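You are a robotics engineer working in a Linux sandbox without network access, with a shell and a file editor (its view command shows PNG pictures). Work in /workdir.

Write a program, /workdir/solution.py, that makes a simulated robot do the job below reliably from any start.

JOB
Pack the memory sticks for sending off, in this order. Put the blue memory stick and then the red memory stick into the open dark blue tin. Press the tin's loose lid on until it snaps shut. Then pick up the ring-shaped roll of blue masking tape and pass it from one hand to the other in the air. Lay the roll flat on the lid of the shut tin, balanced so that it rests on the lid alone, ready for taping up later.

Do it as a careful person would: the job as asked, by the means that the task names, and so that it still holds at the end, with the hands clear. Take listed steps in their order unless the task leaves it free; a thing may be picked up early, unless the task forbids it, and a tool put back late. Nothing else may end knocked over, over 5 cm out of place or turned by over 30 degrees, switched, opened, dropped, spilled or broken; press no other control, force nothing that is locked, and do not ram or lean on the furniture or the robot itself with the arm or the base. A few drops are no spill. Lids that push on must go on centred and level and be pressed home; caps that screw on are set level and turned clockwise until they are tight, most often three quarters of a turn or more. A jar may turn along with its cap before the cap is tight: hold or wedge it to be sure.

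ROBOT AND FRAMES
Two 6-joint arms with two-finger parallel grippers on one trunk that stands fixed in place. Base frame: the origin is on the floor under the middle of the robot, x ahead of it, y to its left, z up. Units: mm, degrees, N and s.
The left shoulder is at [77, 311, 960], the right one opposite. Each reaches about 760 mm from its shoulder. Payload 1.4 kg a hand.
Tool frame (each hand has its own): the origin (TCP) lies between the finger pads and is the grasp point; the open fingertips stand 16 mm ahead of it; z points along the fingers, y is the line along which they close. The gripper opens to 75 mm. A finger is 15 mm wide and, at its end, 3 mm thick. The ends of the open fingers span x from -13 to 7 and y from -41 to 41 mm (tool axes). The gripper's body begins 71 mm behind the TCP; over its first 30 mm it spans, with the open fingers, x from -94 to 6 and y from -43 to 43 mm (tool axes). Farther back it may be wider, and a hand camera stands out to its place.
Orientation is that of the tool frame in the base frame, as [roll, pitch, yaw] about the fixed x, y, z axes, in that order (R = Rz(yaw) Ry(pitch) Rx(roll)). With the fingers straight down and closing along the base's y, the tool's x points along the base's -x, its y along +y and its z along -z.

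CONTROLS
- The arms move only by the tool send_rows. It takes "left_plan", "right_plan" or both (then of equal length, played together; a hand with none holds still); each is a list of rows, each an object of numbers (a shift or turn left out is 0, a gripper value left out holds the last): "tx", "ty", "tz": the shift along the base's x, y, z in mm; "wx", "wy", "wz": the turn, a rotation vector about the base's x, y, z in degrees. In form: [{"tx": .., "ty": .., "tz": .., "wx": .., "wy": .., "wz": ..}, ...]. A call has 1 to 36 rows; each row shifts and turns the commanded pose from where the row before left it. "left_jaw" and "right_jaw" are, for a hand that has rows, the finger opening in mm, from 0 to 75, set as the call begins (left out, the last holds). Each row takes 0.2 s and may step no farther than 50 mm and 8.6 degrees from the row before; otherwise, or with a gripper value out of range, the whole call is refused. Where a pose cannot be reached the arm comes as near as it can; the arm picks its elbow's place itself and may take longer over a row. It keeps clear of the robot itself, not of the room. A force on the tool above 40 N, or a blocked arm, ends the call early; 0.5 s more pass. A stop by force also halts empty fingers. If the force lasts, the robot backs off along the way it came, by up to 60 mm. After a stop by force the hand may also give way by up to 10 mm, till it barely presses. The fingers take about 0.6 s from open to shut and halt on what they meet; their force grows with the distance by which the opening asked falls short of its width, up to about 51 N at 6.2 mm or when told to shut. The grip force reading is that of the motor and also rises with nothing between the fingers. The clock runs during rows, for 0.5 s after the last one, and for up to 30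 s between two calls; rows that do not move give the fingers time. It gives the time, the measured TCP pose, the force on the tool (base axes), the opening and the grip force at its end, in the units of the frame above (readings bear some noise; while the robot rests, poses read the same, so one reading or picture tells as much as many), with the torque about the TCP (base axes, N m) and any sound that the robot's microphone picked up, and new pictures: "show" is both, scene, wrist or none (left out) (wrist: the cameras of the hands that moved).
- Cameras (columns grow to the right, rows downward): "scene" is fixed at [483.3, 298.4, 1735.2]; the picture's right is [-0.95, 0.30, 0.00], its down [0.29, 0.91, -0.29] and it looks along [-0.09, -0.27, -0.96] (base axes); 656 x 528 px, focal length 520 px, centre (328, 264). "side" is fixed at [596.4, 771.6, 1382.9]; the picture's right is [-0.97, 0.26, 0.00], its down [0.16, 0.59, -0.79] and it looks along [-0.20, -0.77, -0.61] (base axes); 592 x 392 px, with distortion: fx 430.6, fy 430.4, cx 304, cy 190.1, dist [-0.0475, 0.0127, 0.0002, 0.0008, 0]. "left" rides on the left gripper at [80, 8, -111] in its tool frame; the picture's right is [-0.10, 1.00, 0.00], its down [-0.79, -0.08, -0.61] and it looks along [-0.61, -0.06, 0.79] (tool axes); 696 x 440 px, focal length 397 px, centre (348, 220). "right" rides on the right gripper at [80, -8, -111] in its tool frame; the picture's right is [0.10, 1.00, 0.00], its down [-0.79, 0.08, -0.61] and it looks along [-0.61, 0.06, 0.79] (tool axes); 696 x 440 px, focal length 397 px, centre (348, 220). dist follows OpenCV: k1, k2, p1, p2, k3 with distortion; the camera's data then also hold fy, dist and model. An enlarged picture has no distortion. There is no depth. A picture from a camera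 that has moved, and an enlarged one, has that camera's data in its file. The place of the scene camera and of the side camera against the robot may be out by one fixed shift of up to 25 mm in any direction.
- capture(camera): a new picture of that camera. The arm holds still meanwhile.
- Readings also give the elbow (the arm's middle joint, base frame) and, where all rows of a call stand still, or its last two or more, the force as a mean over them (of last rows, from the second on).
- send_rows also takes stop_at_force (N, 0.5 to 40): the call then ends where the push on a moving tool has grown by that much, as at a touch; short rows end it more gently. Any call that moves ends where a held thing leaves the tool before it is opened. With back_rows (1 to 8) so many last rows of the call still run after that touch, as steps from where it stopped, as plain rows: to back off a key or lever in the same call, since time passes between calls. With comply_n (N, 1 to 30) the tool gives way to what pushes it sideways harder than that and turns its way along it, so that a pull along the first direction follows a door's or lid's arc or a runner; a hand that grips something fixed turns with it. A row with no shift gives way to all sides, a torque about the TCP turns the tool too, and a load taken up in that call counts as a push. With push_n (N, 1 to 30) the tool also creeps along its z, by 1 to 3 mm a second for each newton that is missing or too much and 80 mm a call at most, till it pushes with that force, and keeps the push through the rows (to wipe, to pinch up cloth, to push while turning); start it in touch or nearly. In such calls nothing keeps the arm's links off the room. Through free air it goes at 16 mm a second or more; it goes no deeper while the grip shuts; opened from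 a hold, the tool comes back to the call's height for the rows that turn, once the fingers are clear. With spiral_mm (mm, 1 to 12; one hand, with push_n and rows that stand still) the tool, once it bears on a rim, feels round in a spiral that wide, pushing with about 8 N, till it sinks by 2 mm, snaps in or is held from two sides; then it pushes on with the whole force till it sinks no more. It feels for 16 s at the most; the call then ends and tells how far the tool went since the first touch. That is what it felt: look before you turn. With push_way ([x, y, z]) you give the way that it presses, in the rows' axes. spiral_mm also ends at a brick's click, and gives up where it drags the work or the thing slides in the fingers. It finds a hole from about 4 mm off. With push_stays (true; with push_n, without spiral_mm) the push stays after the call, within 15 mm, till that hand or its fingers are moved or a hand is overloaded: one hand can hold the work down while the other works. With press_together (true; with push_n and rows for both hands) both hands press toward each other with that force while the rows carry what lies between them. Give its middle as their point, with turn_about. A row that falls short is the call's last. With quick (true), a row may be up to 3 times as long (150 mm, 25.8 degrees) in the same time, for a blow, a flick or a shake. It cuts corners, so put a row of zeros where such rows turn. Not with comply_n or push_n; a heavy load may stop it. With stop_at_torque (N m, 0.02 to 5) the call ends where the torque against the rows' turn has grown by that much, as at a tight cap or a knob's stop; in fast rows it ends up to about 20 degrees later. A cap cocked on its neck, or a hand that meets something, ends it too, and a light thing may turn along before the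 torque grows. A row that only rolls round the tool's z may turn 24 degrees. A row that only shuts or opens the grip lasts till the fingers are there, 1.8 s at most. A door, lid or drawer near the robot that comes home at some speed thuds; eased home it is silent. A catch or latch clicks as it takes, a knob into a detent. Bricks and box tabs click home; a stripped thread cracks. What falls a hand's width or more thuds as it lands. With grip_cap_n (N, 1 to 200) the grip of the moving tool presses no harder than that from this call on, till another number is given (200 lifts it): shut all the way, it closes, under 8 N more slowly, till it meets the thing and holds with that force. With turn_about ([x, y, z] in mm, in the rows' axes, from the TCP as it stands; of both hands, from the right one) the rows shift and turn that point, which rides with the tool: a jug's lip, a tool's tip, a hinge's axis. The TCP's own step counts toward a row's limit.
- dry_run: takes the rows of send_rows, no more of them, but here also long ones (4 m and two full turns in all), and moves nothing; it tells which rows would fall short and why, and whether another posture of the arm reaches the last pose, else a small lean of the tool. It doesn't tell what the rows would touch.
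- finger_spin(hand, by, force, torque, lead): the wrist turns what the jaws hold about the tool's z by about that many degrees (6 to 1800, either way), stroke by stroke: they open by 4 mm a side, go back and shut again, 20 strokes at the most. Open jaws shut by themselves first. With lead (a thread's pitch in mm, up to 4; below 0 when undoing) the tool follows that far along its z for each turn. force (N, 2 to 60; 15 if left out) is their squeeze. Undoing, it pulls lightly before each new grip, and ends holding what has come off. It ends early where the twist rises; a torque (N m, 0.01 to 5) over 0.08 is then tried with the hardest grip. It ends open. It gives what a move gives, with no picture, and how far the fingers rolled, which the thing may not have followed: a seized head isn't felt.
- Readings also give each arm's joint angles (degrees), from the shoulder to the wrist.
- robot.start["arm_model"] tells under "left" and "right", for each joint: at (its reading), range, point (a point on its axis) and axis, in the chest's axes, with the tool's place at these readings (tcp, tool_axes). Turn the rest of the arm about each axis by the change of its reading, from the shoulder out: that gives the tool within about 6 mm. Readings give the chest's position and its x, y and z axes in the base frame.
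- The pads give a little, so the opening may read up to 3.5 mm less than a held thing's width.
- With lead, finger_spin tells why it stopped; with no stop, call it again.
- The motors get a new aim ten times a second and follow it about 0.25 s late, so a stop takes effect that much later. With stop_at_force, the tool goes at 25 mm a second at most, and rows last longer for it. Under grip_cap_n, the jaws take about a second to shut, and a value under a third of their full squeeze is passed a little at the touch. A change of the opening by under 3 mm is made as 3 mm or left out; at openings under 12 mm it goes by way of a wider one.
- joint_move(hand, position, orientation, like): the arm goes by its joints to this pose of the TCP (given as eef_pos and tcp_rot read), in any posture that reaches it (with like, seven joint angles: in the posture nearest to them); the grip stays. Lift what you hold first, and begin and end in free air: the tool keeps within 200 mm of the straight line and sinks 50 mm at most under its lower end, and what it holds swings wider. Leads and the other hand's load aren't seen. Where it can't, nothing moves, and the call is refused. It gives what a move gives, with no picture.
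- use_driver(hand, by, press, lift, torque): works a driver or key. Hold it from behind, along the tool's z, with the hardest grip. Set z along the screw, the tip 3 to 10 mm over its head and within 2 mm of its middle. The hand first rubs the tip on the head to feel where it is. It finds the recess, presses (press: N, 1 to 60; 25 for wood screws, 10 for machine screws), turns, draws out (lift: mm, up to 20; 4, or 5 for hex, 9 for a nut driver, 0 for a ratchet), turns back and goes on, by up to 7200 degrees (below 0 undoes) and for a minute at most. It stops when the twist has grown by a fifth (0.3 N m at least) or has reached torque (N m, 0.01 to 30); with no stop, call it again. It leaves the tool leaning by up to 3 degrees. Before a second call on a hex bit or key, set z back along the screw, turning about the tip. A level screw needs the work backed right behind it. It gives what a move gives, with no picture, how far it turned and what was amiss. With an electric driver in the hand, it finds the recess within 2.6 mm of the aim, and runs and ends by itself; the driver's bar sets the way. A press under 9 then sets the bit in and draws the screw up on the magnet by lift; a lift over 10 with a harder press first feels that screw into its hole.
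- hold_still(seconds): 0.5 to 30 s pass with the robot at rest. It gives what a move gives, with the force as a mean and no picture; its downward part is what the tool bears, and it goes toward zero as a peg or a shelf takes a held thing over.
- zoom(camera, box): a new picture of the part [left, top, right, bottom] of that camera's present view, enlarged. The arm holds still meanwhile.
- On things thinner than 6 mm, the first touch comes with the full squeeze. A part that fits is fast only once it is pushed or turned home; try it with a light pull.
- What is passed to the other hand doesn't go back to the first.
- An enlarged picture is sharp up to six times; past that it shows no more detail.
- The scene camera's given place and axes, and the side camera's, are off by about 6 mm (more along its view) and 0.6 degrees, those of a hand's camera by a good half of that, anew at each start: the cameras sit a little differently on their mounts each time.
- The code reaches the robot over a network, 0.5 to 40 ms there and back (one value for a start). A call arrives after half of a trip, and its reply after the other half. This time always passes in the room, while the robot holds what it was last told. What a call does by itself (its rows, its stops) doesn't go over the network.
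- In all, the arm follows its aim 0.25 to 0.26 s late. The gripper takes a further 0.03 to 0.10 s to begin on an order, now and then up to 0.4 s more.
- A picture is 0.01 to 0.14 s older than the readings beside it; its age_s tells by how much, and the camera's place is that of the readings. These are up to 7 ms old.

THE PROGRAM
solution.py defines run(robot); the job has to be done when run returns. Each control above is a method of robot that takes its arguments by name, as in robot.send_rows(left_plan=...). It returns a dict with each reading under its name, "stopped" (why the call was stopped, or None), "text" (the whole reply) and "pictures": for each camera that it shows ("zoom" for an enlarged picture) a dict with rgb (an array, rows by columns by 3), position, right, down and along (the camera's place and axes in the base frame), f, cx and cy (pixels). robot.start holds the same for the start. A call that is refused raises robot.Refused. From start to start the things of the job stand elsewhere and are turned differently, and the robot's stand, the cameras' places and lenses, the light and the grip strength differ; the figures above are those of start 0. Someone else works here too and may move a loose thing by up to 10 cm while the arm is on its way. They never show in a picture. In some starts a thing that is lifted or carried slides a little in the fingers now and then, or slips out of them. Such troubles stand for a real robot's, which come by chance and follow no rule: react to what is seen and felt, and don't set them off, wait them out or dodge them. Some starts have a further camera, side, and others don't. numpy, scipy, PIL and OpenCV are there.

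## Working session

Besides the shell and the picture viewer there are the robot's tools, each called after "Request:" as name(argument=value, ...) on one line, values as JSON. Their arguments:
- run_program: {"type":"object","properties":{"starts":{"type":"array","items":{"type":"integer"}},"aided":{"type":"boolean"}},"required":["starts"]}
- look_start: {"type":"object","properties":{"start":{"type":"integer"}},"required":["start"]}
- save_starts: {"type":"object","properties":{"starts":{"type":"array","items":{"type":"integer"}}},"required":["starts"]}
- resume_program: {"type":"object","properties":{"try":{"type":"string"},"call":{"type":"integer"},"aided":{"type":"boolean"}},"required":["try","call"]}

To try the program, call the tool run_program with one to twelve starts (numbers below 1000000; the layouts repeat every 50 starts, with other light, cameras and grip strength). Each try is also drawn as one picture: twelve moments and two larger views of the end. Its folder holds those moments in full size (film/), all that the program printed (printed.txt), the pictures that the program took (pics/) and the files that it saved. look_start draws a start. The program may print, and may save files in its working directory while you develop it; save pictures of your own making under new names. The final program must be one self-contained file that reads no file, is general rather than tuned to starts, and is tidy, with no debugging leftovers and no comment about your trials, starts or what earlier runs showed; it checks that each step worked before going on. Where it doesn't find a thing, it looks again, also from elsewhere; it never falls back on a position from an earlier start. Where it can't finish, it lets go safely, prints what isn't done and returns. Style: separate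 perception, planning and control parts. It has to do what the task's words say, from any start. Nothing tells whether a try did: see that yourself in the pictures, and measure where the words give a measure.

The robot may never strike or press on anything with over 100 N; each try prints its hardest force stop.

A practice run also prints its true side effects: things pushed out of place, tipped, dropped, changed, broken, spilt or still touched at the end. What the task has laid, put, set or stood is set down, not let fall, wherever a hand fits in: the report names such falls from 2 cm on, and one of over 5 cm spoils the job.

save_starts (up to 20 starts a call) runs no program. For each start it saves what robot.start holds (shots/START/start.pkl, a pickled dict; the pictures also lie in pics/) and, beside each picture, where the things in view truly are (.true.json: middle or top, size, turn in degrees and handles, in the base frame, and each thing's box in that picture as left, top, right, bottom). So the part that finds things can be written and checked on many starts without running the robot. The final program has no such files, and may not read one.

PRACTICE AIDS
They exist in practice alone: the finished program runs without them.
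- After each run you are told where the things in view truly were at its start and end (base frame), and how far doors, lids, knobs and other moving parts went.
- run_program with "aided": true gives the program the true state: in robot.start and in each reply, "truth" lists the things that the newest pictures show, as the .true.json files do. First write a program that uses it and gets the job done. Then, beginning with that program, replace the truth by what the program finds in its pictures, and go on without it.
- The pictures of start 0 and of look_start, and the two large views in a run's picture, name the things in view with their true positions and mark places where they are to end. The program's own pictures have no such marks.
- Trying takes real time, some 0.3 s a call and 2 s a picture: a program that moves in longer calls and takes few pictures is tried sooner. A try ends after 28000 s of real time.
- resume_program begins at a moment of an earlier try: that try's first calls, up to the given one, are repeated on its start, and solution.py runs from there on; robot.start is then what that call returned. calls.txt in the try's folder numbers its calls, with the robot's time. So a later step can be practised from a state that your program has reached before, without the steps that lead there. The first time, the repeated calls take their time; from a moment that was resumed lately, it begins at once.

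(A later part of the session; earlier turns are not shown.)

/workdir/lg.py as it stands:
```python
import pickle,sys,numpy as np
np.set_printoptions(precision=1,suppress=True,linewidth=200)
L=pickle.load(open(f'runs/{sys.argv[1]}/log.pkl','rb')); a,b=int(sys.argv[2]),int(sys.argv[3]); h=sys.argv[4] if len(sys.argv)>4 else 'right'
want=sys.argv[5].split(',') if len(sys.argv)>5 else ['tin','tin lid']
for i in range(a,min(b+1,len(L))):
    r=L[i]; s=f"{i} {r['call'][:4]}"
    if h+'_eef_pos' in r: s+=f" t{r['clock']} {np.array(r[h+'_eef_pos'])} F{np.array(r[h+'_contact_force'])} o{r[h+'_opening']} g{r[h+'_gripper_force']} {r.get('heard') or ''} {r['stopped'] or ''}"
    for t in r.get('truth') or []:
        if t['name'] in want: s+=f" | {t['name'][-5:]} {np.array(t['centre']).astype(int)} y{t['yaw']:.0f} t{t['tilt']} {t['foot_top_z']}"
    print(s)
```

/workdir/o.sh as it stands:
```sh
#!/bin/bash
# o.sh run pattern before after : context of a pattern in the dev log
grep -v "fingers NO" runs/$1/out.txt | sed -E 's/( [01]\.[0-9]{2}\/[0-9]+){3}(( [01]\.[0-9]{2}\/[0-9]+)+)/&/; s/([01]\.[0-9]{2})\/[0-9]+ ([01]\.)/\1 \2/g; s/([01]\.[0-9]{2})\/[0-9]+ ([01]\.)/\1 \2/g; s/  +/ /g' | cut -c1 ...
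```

Request:
run_program(starts=[4219,4622,4719,4822,4903,5011,5115,5224], aided=true)

```text
start 4219: the program ran to its end; ended at 284 s after 162 calls; force stops 0; side effects: none; picture: runs/039_start4219/film.png
truly, at the start (base frame, mm): memory stick middle [450.0, 98.0, 754.0], turned 0.0 degrees; tin middle [356.0, 19.0, 758.0], turned -167.0 degrees; memory stick middle [460.0, -262.0, 754.0], turned 0.0 degrees; masking tape middle [465.0, 327.0, 762.0], turned -156.0 degrees; tin lid middle [460.0, -180.0, 751.0], turned 0.0 degrees; patch lead plug middle [635.0, 0.0, 756.0], turned -112.0 degrees; memory card middle [620.0, 467.0, 772.0], turned -90.0 degrees; memory card middle [620.0, 501.0, 772.0], turned -90.0 degrees; memory card middle [620.0, 433.0, 772.0], turned -90.0 degrees; memory card middle [620.0, 399.0, 772.0], turned -90.0 degrees; card rack middle [620.0, 450.0, 759.0], turned -90.0 degrees; patch lead plug middle [635.0, 110.0, 756.0], turned 112.0 degrees; patch lead middle [674.0, 57.0, 753.0]
truly, at the end (base frame, mm): memory stick middle [356.0, 33.0, 758.0], turned -77.0 degrees; tin middle [361.0, 20.0, 758.0], turned -167.0 degrees; memory stick middle [360.0, 7.0, 758.0], turned 102.0 degrees; masking tape middle [360.0, 17.0, 783.0], turned -118.0 degrees; tin lid middle [361.0, 20.0, 769.0], turned 14.0 degrees; memory card middle [620.0, 433.0, 772.0], turned -90.0 degrees; memory card middle [620.0, 399.0, 772.0], turned -90.0 degrees; card rack middle [620.0, 450.0, 759.0], turned -90.0 degrees
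truly, parts that move: field recorder stop key slides from 0 (shut) to 2 (open) mm: -0 at the start, -0 to -0 on the way, -0 at the end; recorder level wheel turns from 0 (shut) to 270 (open) degrees: 135 at the start, 135 to 135 on the way, 135 at the end; field recorder record key slides from 0 (shut) to 2 (open) mm: -0 at the start, -0 to -0 on the way, -0 at the end; recorder power switch slides from 0 (shut) to 8 (open) mm: 0 at the start, 0 to 0 on the way, 0 at the end; top pedestal drawer slides from 0 (shut) to 455 (open) mm: 0 at the start, 0 to 0 on the way, 0 at the end; middle pedestal drawer slides from 0 (shut) to 455 (open) mm: 0 at the start, 0 to 0 on the way, 0 at the end; test key slides from 0 (shut) to 2 (open) mm: -0 at the start, -0 to -0 on the way, -0 at the end
Trouble INJECT 5 101 right None
Trouble: the right arm was stopped: stopped in row 1 (right hand): the force on the tool changed by as much as was asked; the commanded pose now lies Trouble settle 104 [ 0.8 -1.4  3.6]
Trouble settle 108 [0.3 1.6 0.5]
END calls 162 clock 284.0 real 410

start 4622: the program ran to its end; ended at 265 s after 153 calls; force stops 0; side effects: none; picture: runs/039_start4622/film.png
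truly, at the start (base frame, mm): memory stick middle [500.0, 98.0, 754.0], turned 0.0 degrees; tin middle [397.0, 2.0, 758.0], turned -141.0 degrees; memory stick middle [510.0, -262.0, 754.0], turned 0.0 degrees; masking tape middle [423.0, 316.0, 762.0], turned 164.0 degrees; tin lid middle [510.0, -180.0, 751.0], turned 0.0 degrees; patch lead plug middle [685.0, 0.0, 756.0], turned -112.0 degrees
truly, at the end (base frame, mm): memory stick middle [473.0, -20.0, 758.0], turned -56.0 degrees; tin middle [467.0, -13.0, 758.0], turned -145.0 degrees; memory stick middle [458.0, -8.0, 758.0], turned -55.0 degrees; masking tape middle [467.0, -15.0, 783.0], turned -163.0 degrees; tin lid middle [467.0, -13.0, 769.0], turned 35.0 degrees
truly, parts that move: top pedestal drawer slides from 0 (shut) to 455 (open) mm: 0 at the start, 0 to 0 on the way, 0 at the end; recorder level wheel turns from 0 (shut) to 270 (open) degrees: 135 at the start, 135 to 135 on the way, 135 at the end; field recorder stop key slides from 0 (shut) to 2 (open) mm: -0 at the start, -0 to -0 on the way, -0 at the end; field recorder record key slides from 0 (shut) to 2 (open) mm: -0 at the start, -0 to -0 on the way, -0 at the end; recorder power switch slides from 0 (shut) to 8 (open) mm: 0 at the start, 0 to 0 on the way, 0 at the end; test key slides from 0 (shut) to 2 (open) mm: -0 at the start, -0 to -0 on the way, -0 at the end
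Trouble INJECT 2 96 right None
Trouble: the right arm was stopped: stopped in row 2 (right hand): the force on the tool changed by as much as was asked; the commanded pose now lies Trouble settle 99 [ 0.2 -0.6  0.5]
Trouble settle 124 [ 0.1  0.1 -0.5]
END calls 153 clock 265.1 real 383

start 4719: the program ran to its end; ended at 338 s after 178 calls; force stops 0; side effects: none; picture: runs/039_start4719/film.png
truly, at the start (base frame, mm): memory stick middle [450.0, 98.0, 754.0], turned 0.0 degrees; tin middle [356.0, 19.0, 758.0], turned -167.0 degrees; memory stick middle [460.0, -262.0, 754.0], turned 0.0 degrees; masking tape middle [465.0, 327.0, 762.0], turned -156.0 degrees; tin lid middle [460.0, -180.0, 751.0], turned 0.0 degrees; patch lead plug middle [635.0, 110.0, 756.0], turned 112.0 degrees; patch lead plug middle [635.0, 0.0, 756.0], turned -112.0 degrees; field recorder stop key middle [650.0, 246.0, 790.0], slid to -0.0 (shut 0.0, open 2.0); field recorder record key middle [650.0, 278.0, 790.0], slid to -0.0 (shut 0.0, open 2.0); recorder level wheel middle [670.0, 216.0, 771.0], turned to 135.0 degrees (shut 0.0, open 270.0)
truly, at the end (base frame, mm): memory stick middle [350.0, 31.0, 758.0], turned -76.0 degrees; tin middle [356.0, 18.0, 758.0], turned -165.0 degrees; memory stick middle [359.0, 9.0, 758.0], turned 103.0 degrees; masking tape middle [354.0, 18.0, 783.0], turned -143.0 degrees; tin lid middle [356.0, 18.0, 769.0], turned 13.0 degrees; memory card middle [620.0, 467.0, 772.0], turned -90.0 degrees; memory card middle [620.0, 433.0, 772.0], turned -90.0 degrees; memory card middle [620.0, 501.0, 772.0], turned -90.0 degrees; memory card middle [620.0, 399.0, 772.0], turned -90.0 degrees; card rack middle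 [620.0, 450.0, 759.0], turned -90.0 degrees; solid state drive middle [594.0, 680.0, 808.0], turned -90.0 degrees
truly, parts that move: field recorder stop key slides from 0 (shut) to 2 (open) mm: -0 at the start, -0 to -0 on the way, -0 at the end; field recorder record key slides from 0 (shut) to 2 (open) mm: -0 at the start, -0 to -0 on the way, -0 at the end; recorder level wheel turns from 0 (shut) to 270 (open) degrees: 135 at the start, 135 to 135 on the way, 135 at the end; top pedestal drawer slides from 0 (shut) to 455 (open) mm: 0 at the start, 0 to 0 on the way, 0 at the end; recorder power switch slides from 0 (shut) to 8 (open) mm: 0 at the start, 0 to 0 on the way, 0 at the end; middle pedestal drawer slides from 0 (shut) to 455 (open) mm: 0 at the start, 0 to 0 on the way, 0 at the end; test key slides from 0 (shut) to 2 (open) mm: -0 at the start, -0 to -0 on the way, -0 at the end
Trouble: the left hand met something on its way down.
Trouble INJECT 8 132 left None
Trouble: the left arm was stopped: stopped in row 2 (left hand): the force on the tool changed by as much as was asked; the commanded pose now lies onTrouble settle 135 [-0.7 -0.6  2.4]
Trouble settle 139 [-0.1  0.3  0.5]
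END calls 178 clock 337.5 real 514

start 4822: the program ran to its end; ended at 346 s after 210 calls; force stops 0; side effects: none; picture: runs/039_start4822/film.png
truly, at the start (base frame, mm): memory stick middle [500.0, 98.0, 754.0], turned 0.0 degrees; tin middle [397.0, 2.0, 758.0], turned -141.0 degrees; memory stick middle [510.0, -262.0, 754.0], turned 0.0 degrees; masking tape middle [423.0, 316.0, 762.0], turned 164.0 degrees; tin lid middle [510.0, -180.0, 751.0], turned 0.0 degrees; memory card middle [670.0, 467.0, 772.0], turned -90.0 degrees; memory card middle [670.0, 501.0, 772.0], turned -90.0 degrees; memory card middle [670.0, 433.0, 772.0], turned -90.0 degrees
truly, at the end (base frame, mm): memory stick middle [392.0, 17.0, 758.0], turned -50.0 degrees; tin middle [400.0, 4.0, 758.0], turned -140.0 degrees; memory stick middle [406.0, -10.0, 758.0], turned 130.0 degrees; masking tape middle [397.0, 2.0, 783.0], turned -157.0 degrees; tin lid middle [400.0, 4.0, 769.0], turned 40.0 degrees
truly, parts that move: field recorder stop key slides from 0 (shut) to 2 (open) mm: -0 at the start, -0 to -0 on the way, -0 at the end; recorder level wheel turns from 0 (shut) to 270 (open) degrees: 135 at the start, 135 to 135 on the way, 135 at the end; field recorder record key slides from 0 (shut) to 2 (open) mm: -0 at the start, -0 to -0 on the way, -0 at the end; top pedestal drawer slides from 0 (shut) to 455 (open) mm: 0 at the start, 0 to 0 on the way, 0 at the end; recorder power switch slides from 0 (shut) to 8 (open) mm: 0 at the start, 0 to 0 on the way, 0 at the end; middle pedestal drawer slides from 0 (shut) to 455 (open) mm: 0 at the start, 0 to 0 on the way, 0 at the end
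Trouble: the left hand met something on its way down.
Trouble INJECT 5 144 right None
Trouble: the right arm was stopped: stopped in row 1 (right hand): the force on the tool changed by as much as was asked; the commanded pose now lies Trouble settle 147 [0. 0. 0.]
Trouble settle 151 [-0.4  0.5  2.5]
END calls 210 clock 345.9 real 564

start 4903: the program ran to its end; ended at 283 s after 164 calls; force stops 0; side effects: none; picture: runs/039_start4903/film.png
truly, at the start (base frame, mm): memory stick middle [500.0, 148.0, 754.0], turned 0.0 degrees; tin middle [503.0, -34.0, 758.0], turned 48.0 degrees; memory stick middle [510.0, -212.0, 754.0], turned 0.0 degrees; masking tape middle [440.0, 331.0, 762.0], turned 178.0 degrees; tin lid middle [510.0, -130.0, 751.0], turned 0.0 degrees; patch lead plug middle [685.0, 50.0, 756.0], turned -112.0 degrees
truly, at the end (base frame, mm): memory stick middle [497.0, -30.0, 758.0], turned -43.0 degrees; tin middle [505.0, -34.0, 758.0], turned 48.0 degrees; memory stick middle [508.0, -47.0, 758.0], turned -43.0 degrees; masking tape middle [505.0, -39.0, 783.0], turned 156.0 degrees; tin lid middle [505.0, -34.0, 769.0], turned 48.0 degrees
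truly, parts that move: top pedestal drawer slides from 0 (shut) to 455 (open) mm: 0 at the start, 0 to 0 on the way, 0 at the end; recorder level wheel turns from 0 (shut) to 270 (open) degrees: 135 at the start, 135 to 135 on the way, 135 at the end; field recorder stop key slides from 0 (shut) to 2 (open) mm: -0 at the start, -0 to -0 on the way, -0 at the end; field recorder record key slides from 0 (shut) to 2 (open) mm: -0 at the start, -0 to -0 on the way, -0 at the end; recorder power switch slides from 0 (shut) to 8 (open) mm: 0 at the start, 0 to 0 on the way, 0 at the end; test key slides from 0 (shut) to 2 (open) mm: -0 at the start, -0 to -0 on the way, -0 at the end
Trouble INJECT 6 110 left None
Trouble: the left arm was stopped: stopped in row 1 (left hand): the force on the tool changed by as much as was asked; the commanded pose now lies onTrouble settle 113 [-3.1  2.5 -6.9]
Trouble settle 117 [-1.1 -0.5  0.7]
Trouble: the right hand met something on its way down.
Trouble settle 132 [1.1 0.2 1.4]
END calls 164 clock 282.6 real 441

start 5011: the program ran to its end; ended at 316 s after 189 calls; force stops 0; side effects: none; picture: runs/039_start5011/film.png
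truly, at the start (base frame, mm): memory stick middle [500.0, 98.0, 754.0], turned 0.0 degrees; tin middle [489.0, -4.0, 758.0], turned 11.0 degrees; memory stick middle [510.0, -262.0, 754.0], turned 0.0 degrees; masking tape middle [432.0, 243.0, 762.0], turned 64.0 degrees; tin lid middle [510.0, -180.0, 751.0], turned 0.0 degrees
truly, at the end (base frame, mm): memory stick middle [405.0, -43.0, 758.0], turned -74.0 degrees; tin middle [410.0, -54.0, 758.0], turned 11.0 degrees; memory stick middle [408.0, -69.0, 758.0], turned 100.0 degrees; masking tape middle [408.0, -51.0, 783.0], turned 88.0 degrees; tin lid middle [410.0, -54.0, 769.0], turned 11.0 degrees
truly, parts that move: recorder level wheel turns from 0 (shut) to 270 (open) degrees: 135 at the start, 135 to 135 on the way, 135 at the end; field recorder stop key slides from 0 (shut) to 2 (open) mm: -0 at the start, -0 to -0 on the way, -0 at the end; top pedestal drawer slides from 0 (shut) to 455 (open) mm: 0 at the start, 0 to 0 on the way, 0 at the end; field recorder record key slides from 0 (shut) to 2 (open) mm: -0 at the start, -0 to -0 on the way, -0 at the end; recorder power switch slides from 0 (shut) to 8 (open) mm: 0 at the start, 0 to 0 on the way, 0 at the end
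Trouble INJECT 5 129 right None
Trouble: the right arm was stopped: stopped in row 1 (right hand): the force on the tool changed by as much as was asked; the commanded pose now lies Trouble settle 132 [-0.3  0.4  0.8]
Trouble settle 136 [1.2 0.7 2. ]
END calls 189 clock 316.3 real 484

start 5115: the program ran to its end; ended at 294 s after 170 calls; force stops 0; side effects: none; picture: runs/039_start5115/film.png
truly, at the start (base frame, mm): memory stick middle [500.0, 98.0, 754.0], turned 0.0 degrees; tin middle [471.0, 3.0, 758.0], turned 88.0 degrees; memory stick middle [510.0, -262.0, 754.0], turned 0.0 degrees; masking tape middle [468.0, 253.0, 762.0], turned 156.0 degrees; tin lid middle [510.0, -180.0, 751.0], turned 0.0 degrees; patch lead plug middle [685.0, 0.0, 756.0], turned -112.0 degrees
truly, at the end (base frame, mm): memory stick middle [459.0, 5.0, 758.0], turned -4.0 degrees; tin middle [473.0, 7.0, 758.0], turned 87.0 degrees; memory stick middle [486.0, 5.0, 758.0], turned -2.0 degrees; masking tape middle [473.0, 6.0, 783.0], turned -163.0 degrees; tin lid middle [473.0, 7.0, 769.0], turned 88.0 degrees
truly, parts that move: recorder level wheel turns from 0 (shut) to 270 (open) degrees: 135 at the start, 135 to 135 on the way, 135 at the end; field recorder stop key slides from 0 (shut) to 2 (open) mm: -0 at the start, -0 to -0 on the way, -0 at the end; top pedestal drawer slides from 0 (shut) to 455 (open) mm: 0 at the start, 0 to 0 on the way, 0 at the end; field recorder record key slides from 0 (shut) to 2 (open) mm: -0 at the start, -0 to -0 on the way, -0 at the end; recorder power switch slides from 0 (shut) to 8 (open) mm: 0 at the start, 0 to 0 on the way, 0 at the end; test key slides from 0 (shut) to 2 (open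) mm: -0 at the start, -0 to -0 on the way, -0 at the end
Trouble INJECT 5 110 right None
Trouble: the right arm was stopped: stopped in row 2 (right hand): the force on the tool changed by as much as was asked; the commanded pose now lies Trouble settle 113 [ 0.1 -1.  -0.5]
Trouble settle 117 [0.1 0.  0.3]
END calls 170 clock 294.4 real 479

start 5224: the program ran to its end; ended at 354 s after 195 calls; force stops 0; side effects: none; picture: runs/039_start5224/film.png
truly, at the start (base frame, mm): memory stick middle [500.0, 98.0, 754.0], turned 0.0 degrees; tin middle [493.0, -33.0, 758.0], turned 163.0 degrees; memory stick middle [510.0, -262.0, 754.0], turned 0.0 degrees; masking tape middle [515.0, 337.0, 762.0], turned -3.0 degrees; tin lid middle [510.0, -180.0, 751.0], turned 0.0 degrees; patch lead plug middle [685.0, 110.0, 756.0], turned 112.0 degrees; patch lead plug middle [685.0, 0.0, 756.0], turned -112.0 degrees; field recorder stop key middle [700.0, 246.0, 790.0], slid to -0.0 (shut 0.0, open 2.0)
truly, at the end (base frame, mm): memory stick middle [504.0, -16.0, 758.0], turned -107.0 degrees; tin middle [500.0, -26.0, 758.0], turned 164.0 degrees; memory stick middle [492.0, -40.0, 758.0], turned 72.0 degrees; masking tape middle [501.0, -31.0, 783.0], turned 9.0 degrees; tin lid middle [500.0, -26.0, 769.0], turned -17.0 degrees
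truly, parts that move: field recorder stop key slides from 0 (shut) to 2 (open) mm: -0 at the start, -0 to -0 on the way, -0 at the end; top pedestal drawer slides from 0 (shut) to 455 (open) mm: 0 at the start, 0 to 0 on the way, 0 at the end; recorder level wheel turns from 0 (shut) to 270 (open) degrees: 135 at the start, 135 to 135 on the way, 135 at the end; field recorder record key slides from 0 (shut) to 2 (open) mm: -0 at the start, -0 to -0 on the way, -0 at the end; recorder power switch slides from 0 (shut) to 8 (open) mm: 0 at the start, 0 to 0 on the way, 0 at the end; test key slides from 0 (shut) to 2 (open) mm: -0 at the start, -0 to -0 on the way, -0 at the end
Trouble: the right hand met something on its way down.
Trouble: the right hand met something on its way down.
Trouble settle 40 [0.8 0.7 2.5]
Trouble settle 46 [ 0.6 -0.3 -0.9]
Trouble: the blue stick is not under the hand.
Trouble INJECT 7 150 left None
Trouble: the left arm was stopped: stopped in row 2 (left hand): the force on the tool changed by as much as was asked; the commanded pose now lies onTrouble settle 153 [ 0.  -0.2  0.2]
Trouble settle 157 [-1.3 -0.5  0.2]
END calls 195 clock 354.2 real 500
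```

```bash
cd /workdir; for r in 4719 4822 4903 5224; do echo == $r; ./o.sh 039_start$r "met something" 9 1; done; grep -c "met something" runs/03[0-8]*/out.txt | grep -v ":0"
```

```text
== 4719
 17 l blue stick@desk ok sh1.0 1.00/99 d1.5/0.7 [450.4 98.4 749. ] yaw 89.8 tilt 0.0 ERR [ 0.4 0.4 -1. ] -0
 down 18 True [ 2.2 -2.3 -0.6 -0.6 -0.4 -0. ] F [-4.8, 3.0, 4.6] 
 jaw 19 left 0 -> 55.0 grip 16.7 F [-1.4, 0.2, 3.8]
 21 l blue stick@left ok sh0.9 1.00/93 d1.1/2.2 [ 3.9 0.1 17.1] yaw 89.4 tilt 19.0 ERR [ 1.8 0.6 -0.6] 1
 23 l blue stick@left ok sh0.9 1.00/93 d0.1/0.7 [ 3.9 0.1 17. ] yaw 89.3 tilt 18.4 ERR [-0.1 3.2 -0.7] 1
 23 l tin@desk ok sh0.7 1.00/115 d4.3/1.8 [358.4 20. 749.3] yaw 12.6 tilt 0.0 ERR [ 2.4 1. -0.2] -0
 26 l blue stick@left ok sh0.9 1.00/93 d0.1/0.7 [ 3.9 0.2 17.1] yaw 89.1 tilt 17.9 ERR [3.2 0.5 0.4] -0
 26 l tin@desk ok sh0.7 1.00/144 d0.8/0.3 [358.6 20. 749.1] yaw 12.6 tilt 0.0 ERR [ 2.6 1. -0.4] -0
 down 27 None [ 3.1 -3.5 -11. -0.6 -0.7 -0.4] F [-3.7, 4.3, 11.7] 
Trouble: the left hand met something on its way down.
 29 l blue stick@left ok sh0.9 0.58 0.99 0.99/90 d1.1/5.6 [ 4.3 0.2 16.1] yaw 89.3 tilt 23.5 ERR [ 3.6 0.8 -0.3] 0
== 4822
 18 l blue stick@desk ok sh1.0 1.00/98 d0.3/0.2 [505.8 100.1 749. ] yaw 89.6 tilt 0.0 ERR [ 5.8 2.1 -1. ] -0
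 down 19 True [ 1.4 -1.7 -1.5 -0.1 -0.2 0.3] F [-7.1, 4.8, 3.6] 
 jaw 20 left 0 -> 55.1 grip 17.6 F [-0.4, 1.0, 2.9]
 22 l blue stick@left ok sh0.9 1.00/92 d2.8/0.8 [ 3.8 0. 17.6] yaw 89.5 tilt 18.1 ERR [ 6.8 2. -0.7] 0
 24 l blue stick@left ok sh0.9 1.00/93 d0.3/0.9 [ 3.9 0.1 17.3] yaw 89.4 tilt 17.3 ERR [ 5.4 4.7 -1.1] 1
 24 l tin@desk ok sh0.7 1.00/139 d1.5/0.2 [402.8 5.7 748.8] yaw 38.7 tilt 0.0 ERR [ 5.8 3.7 -0.7] -0
 27 l blue stick@left ok sh0.9 1.00/93 d0.2/1.0 [ 3.7 0.2 17.5] yaw 89.2 tilt 16.3 ERR [ 7.3 3.4 -1. ] 1
 27 l tin@desk ok sh0.7 1.00/144 d0.9/0.3 [403.1 5.7 748.6] yaw 38.7 tilt 0.0 ERR [ 6.1 3.7 -0.9] -0
 down 28 None [ 2.5 -4.7 -11.7 -0.5 -0.5 -0. ] F [-3.6, 4.9, 10.5] 
Trouble: the left hand met something on its way down.
 30 l blue stick@left ok sh0.9 0.98 1.00 1.00/92 d0.4/3.3 [ 3.7 0.3 17.1] yaw 88.4 tilt 19.4 ERR [ 7.4 3.8 -0.8] 2
== 4903
Trouble settle 113 [-3.1 2.5 -6.9]
Trouble settle 117 [-1.1 -0.5 0.7]
 118 r roll@right ok sh0.9 0.93 0.93 0.27 0.93 0.28 0.26 0.32 0.94 0.92 0.92 0.93 0.92 0.93 0.93 0.19 0.93 0.92 0.11 0.93 0.08 0.93 0.33 0.94 0.28 0.93 0.04 0.03 0.05 0.0
 121 r roll@right ok sh0.8 0.93 0.93 0.92 0.93 0.48 0.95 0.84 0.95/264 d0.1/0.2 [13.1 44.3 22.6] yaw 169.7 tilt 36.5 ERR [-0.9 1.5 4. ] 0
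 124 r roll@right ok sh0.8 0.66 0.94 0.96/266 d0.8/1.2 [12.5 44.8 22.8] yaw 168.7 tilt 36.6 ERR [-1. 2. 3.5] 0
 127 r roll@right ok sh0.8 0.96 0.95 0.96/265 d0.4/1.3 [12.2 44.9 22.6] yaw 167.1 tilt 36.3 ERR [-1.7 1.6 3.8] 0
 down 128 None [ 0.2 1.4 -5.2 0.1 -0.1 -0.7] F [-3.5, -7.6, 2.3] 
 # 129 stopped in row 3 (right hand): the force on the tool changed by as much as was asked; the commanded pose now lies on the row's line, as far along as the tool got
 jaw 130 right 75.0 -> 74.9 grip 0.0 F [0.5, -0.6, -0.4]
Trouble: the right hand met something on its way down.
Trouble settle 132 [1.1 0.2 1.4]
== 5224
 jaw 18 right 0 -> 55.1 grip 16.0 F [1.2, 1.2, 1.7]
 20 r blue stick@right ok sh0.8 0.90 0.90 0.47 0.33 0.48 0.80 0.90 0.86 0.71 0.90 0.89 0.89 0.90 1.00/85 d3.1/21.5 [ 9.5 -0.5 16.8] yaw 91.8 tilt 57.7 ERR [-4.3 -1.3 -0.6
 23 r blue stick@right ok sh0.9 0.99 1.00 0.76/65 d3.1/20.8 [ 6.4 -0.1 16.7] yaw 90.8 tilt 37.0 ERR [-1.8 -2.2 -2.1] -1
 23 r tin@desk ok sh1.0 0.93 0.92 0.93 0.93 0.93 0.92 0.93 0.75 0.93 0.93 0.34 0.19 0.93 0.28 0.85 0.93 0.78/135 d5.3/0.8 [490. -33.6 748.5] yaw 163.6 tilt 0.0 ERR [-3. -
 26 r blue stick@right ok sh0.9 0.89 0.88 0.89 0.73 0.67 0.91 0.89 0.68 0.59 0.90 0.88 0.90 0.90 0.61 0.37 0.69 0.90 0.62 0.90 0.07 0.80 0.61 0.89 0.63 0.88 0.31 0.34 0.0
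 26 r tin@desk ok sh0.9 0.81 0.82 0.83 0.84 0.82 0.82 0.83 0.83 0.82 0.83 0.82/117 d2.0/0.3 [489.6 -33.5 748.6] yaw 163.6 tilt 0.0 ERR [-3.4 -0.5 -0.9] 1
 29 r blue stick@right ok sh0.8 1.00/88 d0.6/0.3 [12.9 0.4 7. ] yaw 91.0 tilt 78.4 ERR [-6.4 -8. 2.7] -0
 29 r tin@desk ok sh0.9 0.89 0.72 0.69 0.67 0.71 0.71 0.64 0.71 0.74 0.68 0.68/104 d2.8/0.4 [489.8 -33.3 748.3] yaw 163.6 tilt 0.0 ERR [-3.2 -0.3 -1.2] 1
 down 30 None [ -4. -9. -12.3 -2.2 1.2 -0.6] F [-6.3, -2.9, 6.2] 
Trouble: the right hand met something on its way down.
 32 r blue stick@right ok sh0.8 1.00/88 d0.2/0.2 [13. 0.4 6.8] yaw 91.0 tilt 78.2 ERR [ -5.9 -10.7 1.3] -1
 35 r blue stick@right ok sh0.8 1.00/88 d0.1/0.2 [13. 0.4 6.7] yaw 91.0 tilt 78.0 ERR [-13.1 -0.3 3.1] -1
 down 36 None [-2.8 -1.2 -6.2 -0. 0.8 0.1] F [-6.2, -7.2, 3.6] 
 # 37 stopped in row 3 (right hand): the force on the tool changed by as much as was asked; the commanded pose now lies on the row's line, as far along as the tool got
 jaw 38 right 75.0 -> 75.0 grip 0.0 F [1.4, 1.4, 1.0]
Trouble: the right hand met something on its way down.
Trouble settle 40 [0.8 0.7 2.5]
runs/032_start4317/out.txt:1
runs/032_start6519/out.txt:8
runs/035_start7620/out.txt:1
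runs/038_start4219/out.txt:1
```

```bash
cd /workdir; python3 lg.py 039_start4719 24 28 left "tin,memory stick" | cut -c1-230; python3 t46.py 039_start4719 22 28 left; python3 lg.py 039_start4822 25 29 left "tin,memory stick"| cut -c1-230;  python3 t46.py 039_start4822 23 29 left; for r in 038_start4219 039_start4219 038_start4622 039_start4622; do ./o.sh $r "^PLAN.*blue" 0 14 | head -14 | cut -c1-140; done
```

```text
24 send t45.5 [351.1  50.2 807.6] F[-2.1  2.5  0.9] o55.0 g16.7   | stick [349  43 797] y-76 t89 [792.0, 802.0] | tin [356  19 758] y-167 t0 [750.0, 767.0] | stick [ 460 -262  754] y0 t90 [750.0, 758.0]
25 send t47.0 [351.5  44.5 788.8] F[-4.2  4.3  1.1] o55.0 g16.4   | stick [350  38 778] y-76 t90 [773.0, 783.0] | tin [356  19 758] y-167 t0 [750.0, 767.0] | stick [ 460 -262  754] y0 t90 [750.0, 758.0]
26 capt | stick [350  38 778] y-76 t90 [773.0, 783.0] | tin [356  19 758] y-167 t0 [750.0, 767.0] | stick [ 460 -262  754] y0 t90 [750.0, 758.0]
27 send t49.7 [350.1  41.6 779.1] F[-3.7  4.3 11.7] o55.0 g16.9   | stick [349  36 770] y-76 t90 [764.0, 775.0] | tin [356  18 758] y-167 t0 [750.0, 767.0] | stick [ 460 -262  754] y0 t90 [750.0, 758.0]
28 send t51.4 [350.5  42.3 808.8] F[ 1.6 -1.  -2.1] o55.0 g16.8   | stick [348  36 799] y-76 t90 [793.0, 804.0] | tin [356  18 758] y-167 t0 [750.0, 767.0] | stick [ 460 -262  754] y0 t90 [750.0, 758.0]
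22 17 read [346.7  68.5 820.6] cmd-read [-1.  -0.8  2.5 -0.6 -0.2 -0.6] J [ 39.2  25.9 109.6  32.   81.2 -38.4] dJ [0.03, -0.76, 0.55, -0.29, -0.46, -0.53] F [0.7, -1.4, 0.2]
24 4 read [351.1  50.2 807.6] cmd-read [-1.9 -3.  -1.4  0.2  0.5  0.1] J [ 40.7  31.3 104.4  33.   81.3 -36.1] dJ [0.45, 0.66, -0.74, 0.55, -0.06, 0.56] F [-2.1, 2.5, 0.9]
25 5 read [351.5  44.5 788.8] cmd-read [ 0.2 -3.5 -1.2 -0.3 -0.2  0.2] J [ 41.2  34.5 104.1  30.4  81.3 -35.6] dJ [0.33, 0.32, -0.2, -0.54, 0.01, 0.5] F [-4.2, 4.3, 1.1]
27 10 read [350.1  41.6 779.1] cmd-read [ -1.5  -2.8 -20.   -0.3   0.2  -0.4] J [ 41.6  36.  104.3  28.8  81.2 -34.7] dJ [0.28, 2.78, 0.77, -3.61, -0.4, -0.01] F [-3.7, 4.3, 11.7]
28 6 read [350.5  42.3 808.8] cmd-read [ 1.9 -2.7  6.8 -0.5 -0.6 -0.2] J [ 41.5  32.4 102.3  34.3  81.2 -34.6] dJ [0.11, -0.75, -0.51, 0.48, -0.02, -0.06] F [1.6, -1.0, -2.1]
133 EVENT stopped in row 2 (left hand): the force on the tool changed by as much as was asked; the commanded pose now lies on the row's line, as far along as the tool got [-202.4  338.8  112.7  -14.2   32.    41.4] []
25 send t35.8 [386.1  27.4 809.4] F[-5.7  4.3  0.2] o55.1 g17.6   | stick [385  21 797] y-51 t90 [793.0, 802.0] | tin [397   2 758] y-141 t0 [750.0, 767.0] | stick [ 510 -262  754] y0 t90 [750.0, 758.0]
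26 send t37.4 [386.8  25.  790.6] F[0.  1.3 1.2] o55.1 g17.1   | stick [386  19 779] y-51 t90 [774.0, 783.0] | tin [397   2 758] y-141 t0 [750.0, 767.0] | stick [ 510 -262  754] y0 t90 [750.0, 758.0]
27 capt | stick [386  19 779] y-51 t90 [774.0, 783.0] | tin [397   2 758] y-141 t0 [750.0, 767.0] | stick [ 510 -262  754] y0 t90 [750.0, 758.0]
28 send t40.1 [387.   22.5 781.3] F[-3.6  4.9 10.5] o55.1 g17.2   | stick [387  18 770] y-51 t90 [765.0, 775.0] | tin [397   1 758] y-141 t0 [750.0, 767.0] | stick [ 510 -262  754] y0 t90 [750.0, 758.0]
29 send t41.6 [387.1  24.3 808.5] F[ 0.4  0.3 -2.5] o55.1 g16.8   | stick [386  18 796] y-51 t90 [791.0, 801.0] | tin [397   2 758] y-141 t0 [750.0, 767.0] | stick [ 510 -262  754] y0 t90 [750.0, 758.0]
23 12 read [367.7  43.6 819.4] cmd-read [-0.1 -1.9  5.1 -0.6 -0.7 -0.5] J [ 39.6  32.6  99.4  34.1  86.8 -10.1] dJ [0.22, -0.98, 0.36, -0.23, -0.08, -0.29] F [3.1, -2.4, -1.1]
25 4 read [386.1  27.4 809.4] cmd-read [-0.7 -0.1 -2.6  0.   0.3  0.1] J [39.6 38.3 92.3 35.3 86.7 -9.9] dJ [-0.01, 0.4, -0.05, -0.07, -0.16, 0.16] F [-5.7, 4.3, 0.2]
26 5 read [386.8  25.  790.6] cmd-read [-2.  -0.9 -5.   0.4  0.1  0.2] J [39.8 40.8 92.7 32.6 86.9 -9.8] dJ [0.37, 0.63, 0.15, -0.47, 0.4, 0.5] F [0.0, 1.3, 1.2]
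28 10 read [387.   22.5 781.3] cmd-read [ -2.   -4.3 -21.4  -0.3   0.3  -0.1] J [40.  42.2 92.6 31.3 86.7 -9.5] dJ [0.44, 2.86, 0.46, -3.25, -0.3, 0.48] F [-3.6, 4.9, 10.5]
29 5 read [387.1  24.3 808.5] cmd-read [ 2.  -3.5  9.  -0.9 -1.  -0. ] J [39.8 39.6 90.2 36.9 86.7 -9.6] dJ [0.16, -1.26, 0.01, -0.15, -0.04, 0.14] F [0.4, 0.3, -2.5]
PLAN #14 t=16 left blue stick -> tin [ 0. 12. 4.] yaw 0.0 tilt 0.0 pitch 17 open 72 merit 26 
 16 l blue stick@desk ok sh1.0 0.84 0.84 1.00/72 d13.6/0.7 [457.4 103.3 748.8] yaw 89.8 tilt 0.0 ERR [ 7.4 5.3 -1.2] -0
PLAN #16 t=18 left blue stick -> tin [ 0. 12. 4.] yaw 0.0 tilt 0.0 pitch 17 open 72 merit 28 
 18 l blue stick@desk ok sh1.0 1.00/73 d1.8/0.2 [457. 102.4 748.8] yaw 89.8 tilt 0.0 ERR [ 7. 4.4 -1.2] -0
 21 l blue stick@desk ok sh1.0 1.00/98 d1.6/0.6 [456.7 100.8 748.5] yaw 89.8 tilt 0.0 ERR [ 6.7 2.8 -1.5] -0
 down 22 True [-0.2 -1.1 -1.9 0.1 0. 0.1] F [-5.0, 2.5, 3.8] 
 jaw 23 left 0 -> 55.2 grip 16.6 F [-1.3, 2.0, 3.0]
 25 l blue stick@left ok sh0.9 1.00/94 d0.9/1.6 [ 5.3 0. 17.2] yaw 89.4 tilt 18.3 ERR [ 6.3 3.1 -0.4] 1
 27 l blue stick@left ok sh0.9 0.99/93 d0.6/2.0 [ 5.6 0.1 16.6] yaw 89.2 tilt 16.4 ERR [ 5.2 3.6 -1.9] 1
 27 l tin@desk ok sh0.7 0.99/143 d1.0/0.5 [361.9 22.8 748.4] yaw 13.4 tilt 0.0 ERR [ 5.9 3.8 -1.1] 0
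 30 l blue stick@left ok sh0.9 1.00/94 d0.1/0.6 [ 5.6 0.1 16.6] yaw 89.3 tilt 15.9 ERR [ 6.6 2.6 -0.6] 1
 30 l tin@desk ok sh0.7 1.00/148 d1.0/0.2 [362. 22.6 748.2] yaw 13.4 tilt 0.0 ERR [ 6. 3.6 -1.3] 0
 down 31 True [ 1.1 -1.2 -0.3 -0.1 -0. 0.2] F [-2.9, 4.1, 4.8] 
 jaw 32 left 63 -> 63.1 grip 0.1 F [-3.5, 3.5, 4.1]
PLAN #14 t=16 left blue stick -> tin [ 0. 12. 4.] yaw 0.0 tilt 0.0 pitch 17 open 72 merit 26 
 16 l blue stick@desk ok sh1.0 0.64 0.62 1.00/72 d12.7/0.7 [457.6 104.4 748.9] yaw 89.8 tilt 0.0 ERR [ 7.6 6.4 -1.1] -0
PLAN #16 t=19 left blue stick -> tin [ 0. 12. 4.] yaw 0.0 tilt 0.0 pitch 17 open 72 merit 28 
 18 l blue stick@desk ok sh1.0 0.99/72 d2.5/0.2 [456.8 103.4 749. ] yaw 89.7 tilt 0.0 ERR [ 6.8 5.4 -1. ] -0
 21 l blue stick@desk ok sh1.0 1.00/98 d1.9/0.8 [456.4 101.5 748.6] yaw 89.8 tilt 0.0 ERR [ 6.4 3.5 -1.4] -0
 down 22 True [ 2.1 -2.5 -2. -0.2 -0.6 0.1] F [-5.1, 4.1, 3.3] 
 jaw 23 left 0 -> 55.0 grip 16.4 F [-2.0, 1.4, 3.8]
 25 l blue stick@left ok sh0.9 1.00/94 d0.8/1.4 [ 6.8 -0. 16.9] yaw 89.6 tilt 18.3 ERR [ 6.8 3. -0.3] 1
 27 l blue stick@left ok sh0.9 1.00/95 d0.3/1.9 [ 6.9 0.1 16.6] yaw 89.3 tilt 16.7 ERR [ 5.1 3.4 -1.8] 2
 27 l tin@desk ok sh0.7 0.99/143 d1.1/0.3 [361.9 23. 748.4] yaw 13.3 tilt 0.0 ERR [ 5.9 4. -1.1] 0
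 30 l blue stick@left ok sh0.9 1.00/96 d0.2/0.5 [ 7. 0.2 16.4] yaw 89.2 tilt 16.2 ERR [ 6. 2.7 -0.9] 1
 30 l tin@desk ok sh0.7 1.00/149 d1.0/0.2 [361.8 22.8 748.3] yaw 13.3 tilt 0.0 ERR [ 5.8 3.8 -1.2] 0
 down 31 True [ 0.2 -1.4 -0.4 -0.3 -0.1 -0.3] F [-1.3, 1.7, 4.4] 
 jaw 32 left 63 -> 63.1 grip 0.0 F [-1.7, 1.1, 4.2]
PLAN #11 t=17 left blue stick -> tin [ 0. 12. 4.] yaw 0.0 tilt 0.0 pitch 17 open 72 merit 29 
 14 l blue stick@desk ok sh1.0 1.00/74 d5.6/1.0 [497.2 98.3 748.8] yaw 89.9 tilt 0.0 ERR [-2.8 0.3 -1.2] -0
 17 l blue stick@desk ok sh1.0 1.00/99 d1.9/0.8 [499. 97.1 748.5] yaw 89.8 tilt 0.0 ERR [-1. -0.9 -1.5] -0
 down 18 True [ 1. -0.8 -1. -0.3 0.2 0. ] F [-6.9, 4.9, 3.8] 
 jaw 19 left 0 -> 55.2 grip 15.9 F [-2.3, 2.0, 2.3]
 21 l blue stick@left ok sh0.9 1.00/96 d0.7/2.6 [ 6. 0. 16.9] yaw 90.4 tilt 20.3 ERR [ 0.6 -0.8 -1.1] 0
 23 l blue stick@left ok sh0.9 0.98/95 d0.2/0.9 [ 6. 0.1 16.7] yaw 90.2 tilt 19.4 ERR [-0.5 4.3 -1.1] 0
 23 l tin@desk ok sh0.7 1.00/147 d4.6/1.5 [398.4 2.7 748.8] yaw 38.5 tilt 0.0 ERR [ 1.4 0.7 -0.7] -1
 26 l blue stick@left ok sh0.9 0.45 1.00 1.00/97 d1.4/6.4 [ 6.2 0.4 18.1] yaw 89.7 tilt 13.5 ERR [2.8 0.2 0.5] 0
 26 l tin@desk ok sh0.7 1.00/148 d1.3/0.5 [399.1 2.5 748.7] yaw 38.4 tilt 0.0 ERR [ 2.1 0.5 -0.8] -1
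 down 27 True [-0.5 0.3 -1.3 -0.1 0.2 0.1] F [-2.4, 3.3, 3.3] 
 jaw 28 left 63 -> 63.0 grip 0.5 F [-2.2, 2.2, 2.2]
FINISH 29 blue stick
 31 l tin@desk ok sh1.0 1.00/160 d2.4/0.1 [399.3 2.5 748.4] yaw 38.4 tilt 0.0 ERR [ 2.3 0.5 -1.1] -1
PLAN #11 t=17 left blue stick -> tin [ 0. 12. 4.] yaw 0.0 tilt 0.0 pitch 17 open 72 merit 29 
 14 l blue stick@desk ok sh1.0 1.00/74 d5.4/0.7 [497.2 98.4 748.4] yaw 89.9 tilt 0.0 ERR [-2.8 0.4 -1.6] -0
 17 l blue stick@desk ok sh1.0 1.00/99 d0.7/0.8 [498.6 97.3 748.8] yaw 89.9 tilt 0.0 ERR [-1.4 -0.7 -1.2] -0
 down 18 True [ 0.5 -2.3 -0.1 -0.3 -0. 0. ] F [-6.6, 4.3, 3.2] 
 jaw 19 left 0 -> 55.2 grip 15.7 F [-2.2, 2.1, 2.1]
 21 l blue stick@left ok sh0.9 1.00/94 d2.6/2.2 [ 3.5 0. 17.5] yaw 90.0 tilt 19.8 ERR [ 1.2 -0.5 -1.1] 0
 23 l blue stick@left ok sh0.9 0.14 0.97 0.98/91 d3.4/2.5 [ 3.7 0.1 20.9] yaw 89.9 tilt 18.1 ERR [ 0.2 2.9 -1.8] 1
 23 l tin@desk ok sh0.7 0.11 0.10 1.00/78 d66.4/4.9 [465.4 -10.4 748. ] yaw 34.6 tilt 0.0 ERR [ 1.4 4.6 -1.5] -0
 26 l blue stick@left ok sh0.9 1.00/93 d0.1/0.9 [ 3.7 0.1 20.9] yaw 90.0 tilt 18.6 ERR [ 3.3 -1.2 0.8] 1
 26 l tin@desk ok sh0.8 1.00/132 d5.5/1.0 [468.5 -15.1 748.1] yaw 34.2 tilt 0.0 ERR [ 4.5 -0.1 -1.4] -1
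 29 l blue stick@left ok sh0.9 1.00/93 d0.1/0.4 [ 3.8 0.1 20.9] yaw 90.0 tilt 18.9 ERR [ 5.5 -1.2 -1.7] -1
 29 l tin@desk ok sh0.8 0.95/125 d0.6/0.2 [468.8 -15.6 748.1] yaw 34.1 tilt 0.0 ERR [ 4.9 -0.6 -1.4] -1
 32 l blue stick@left ok sh0.9 1.00/93 d0.1/0.2 [ 3.9 0.1 20.8] yaw 90.0 tilt 19.0 ERR [ 5.5 -1.6 -2.7] -1
 32 l tin@desk ok sh0.8 0.95 0.96 0.96/128 d0.2/0.1 [468.8 -16.2 748.4] yaw 34.4 tilt 0.0 ERR [ 4.9 -1.2 -1.1] -1
```

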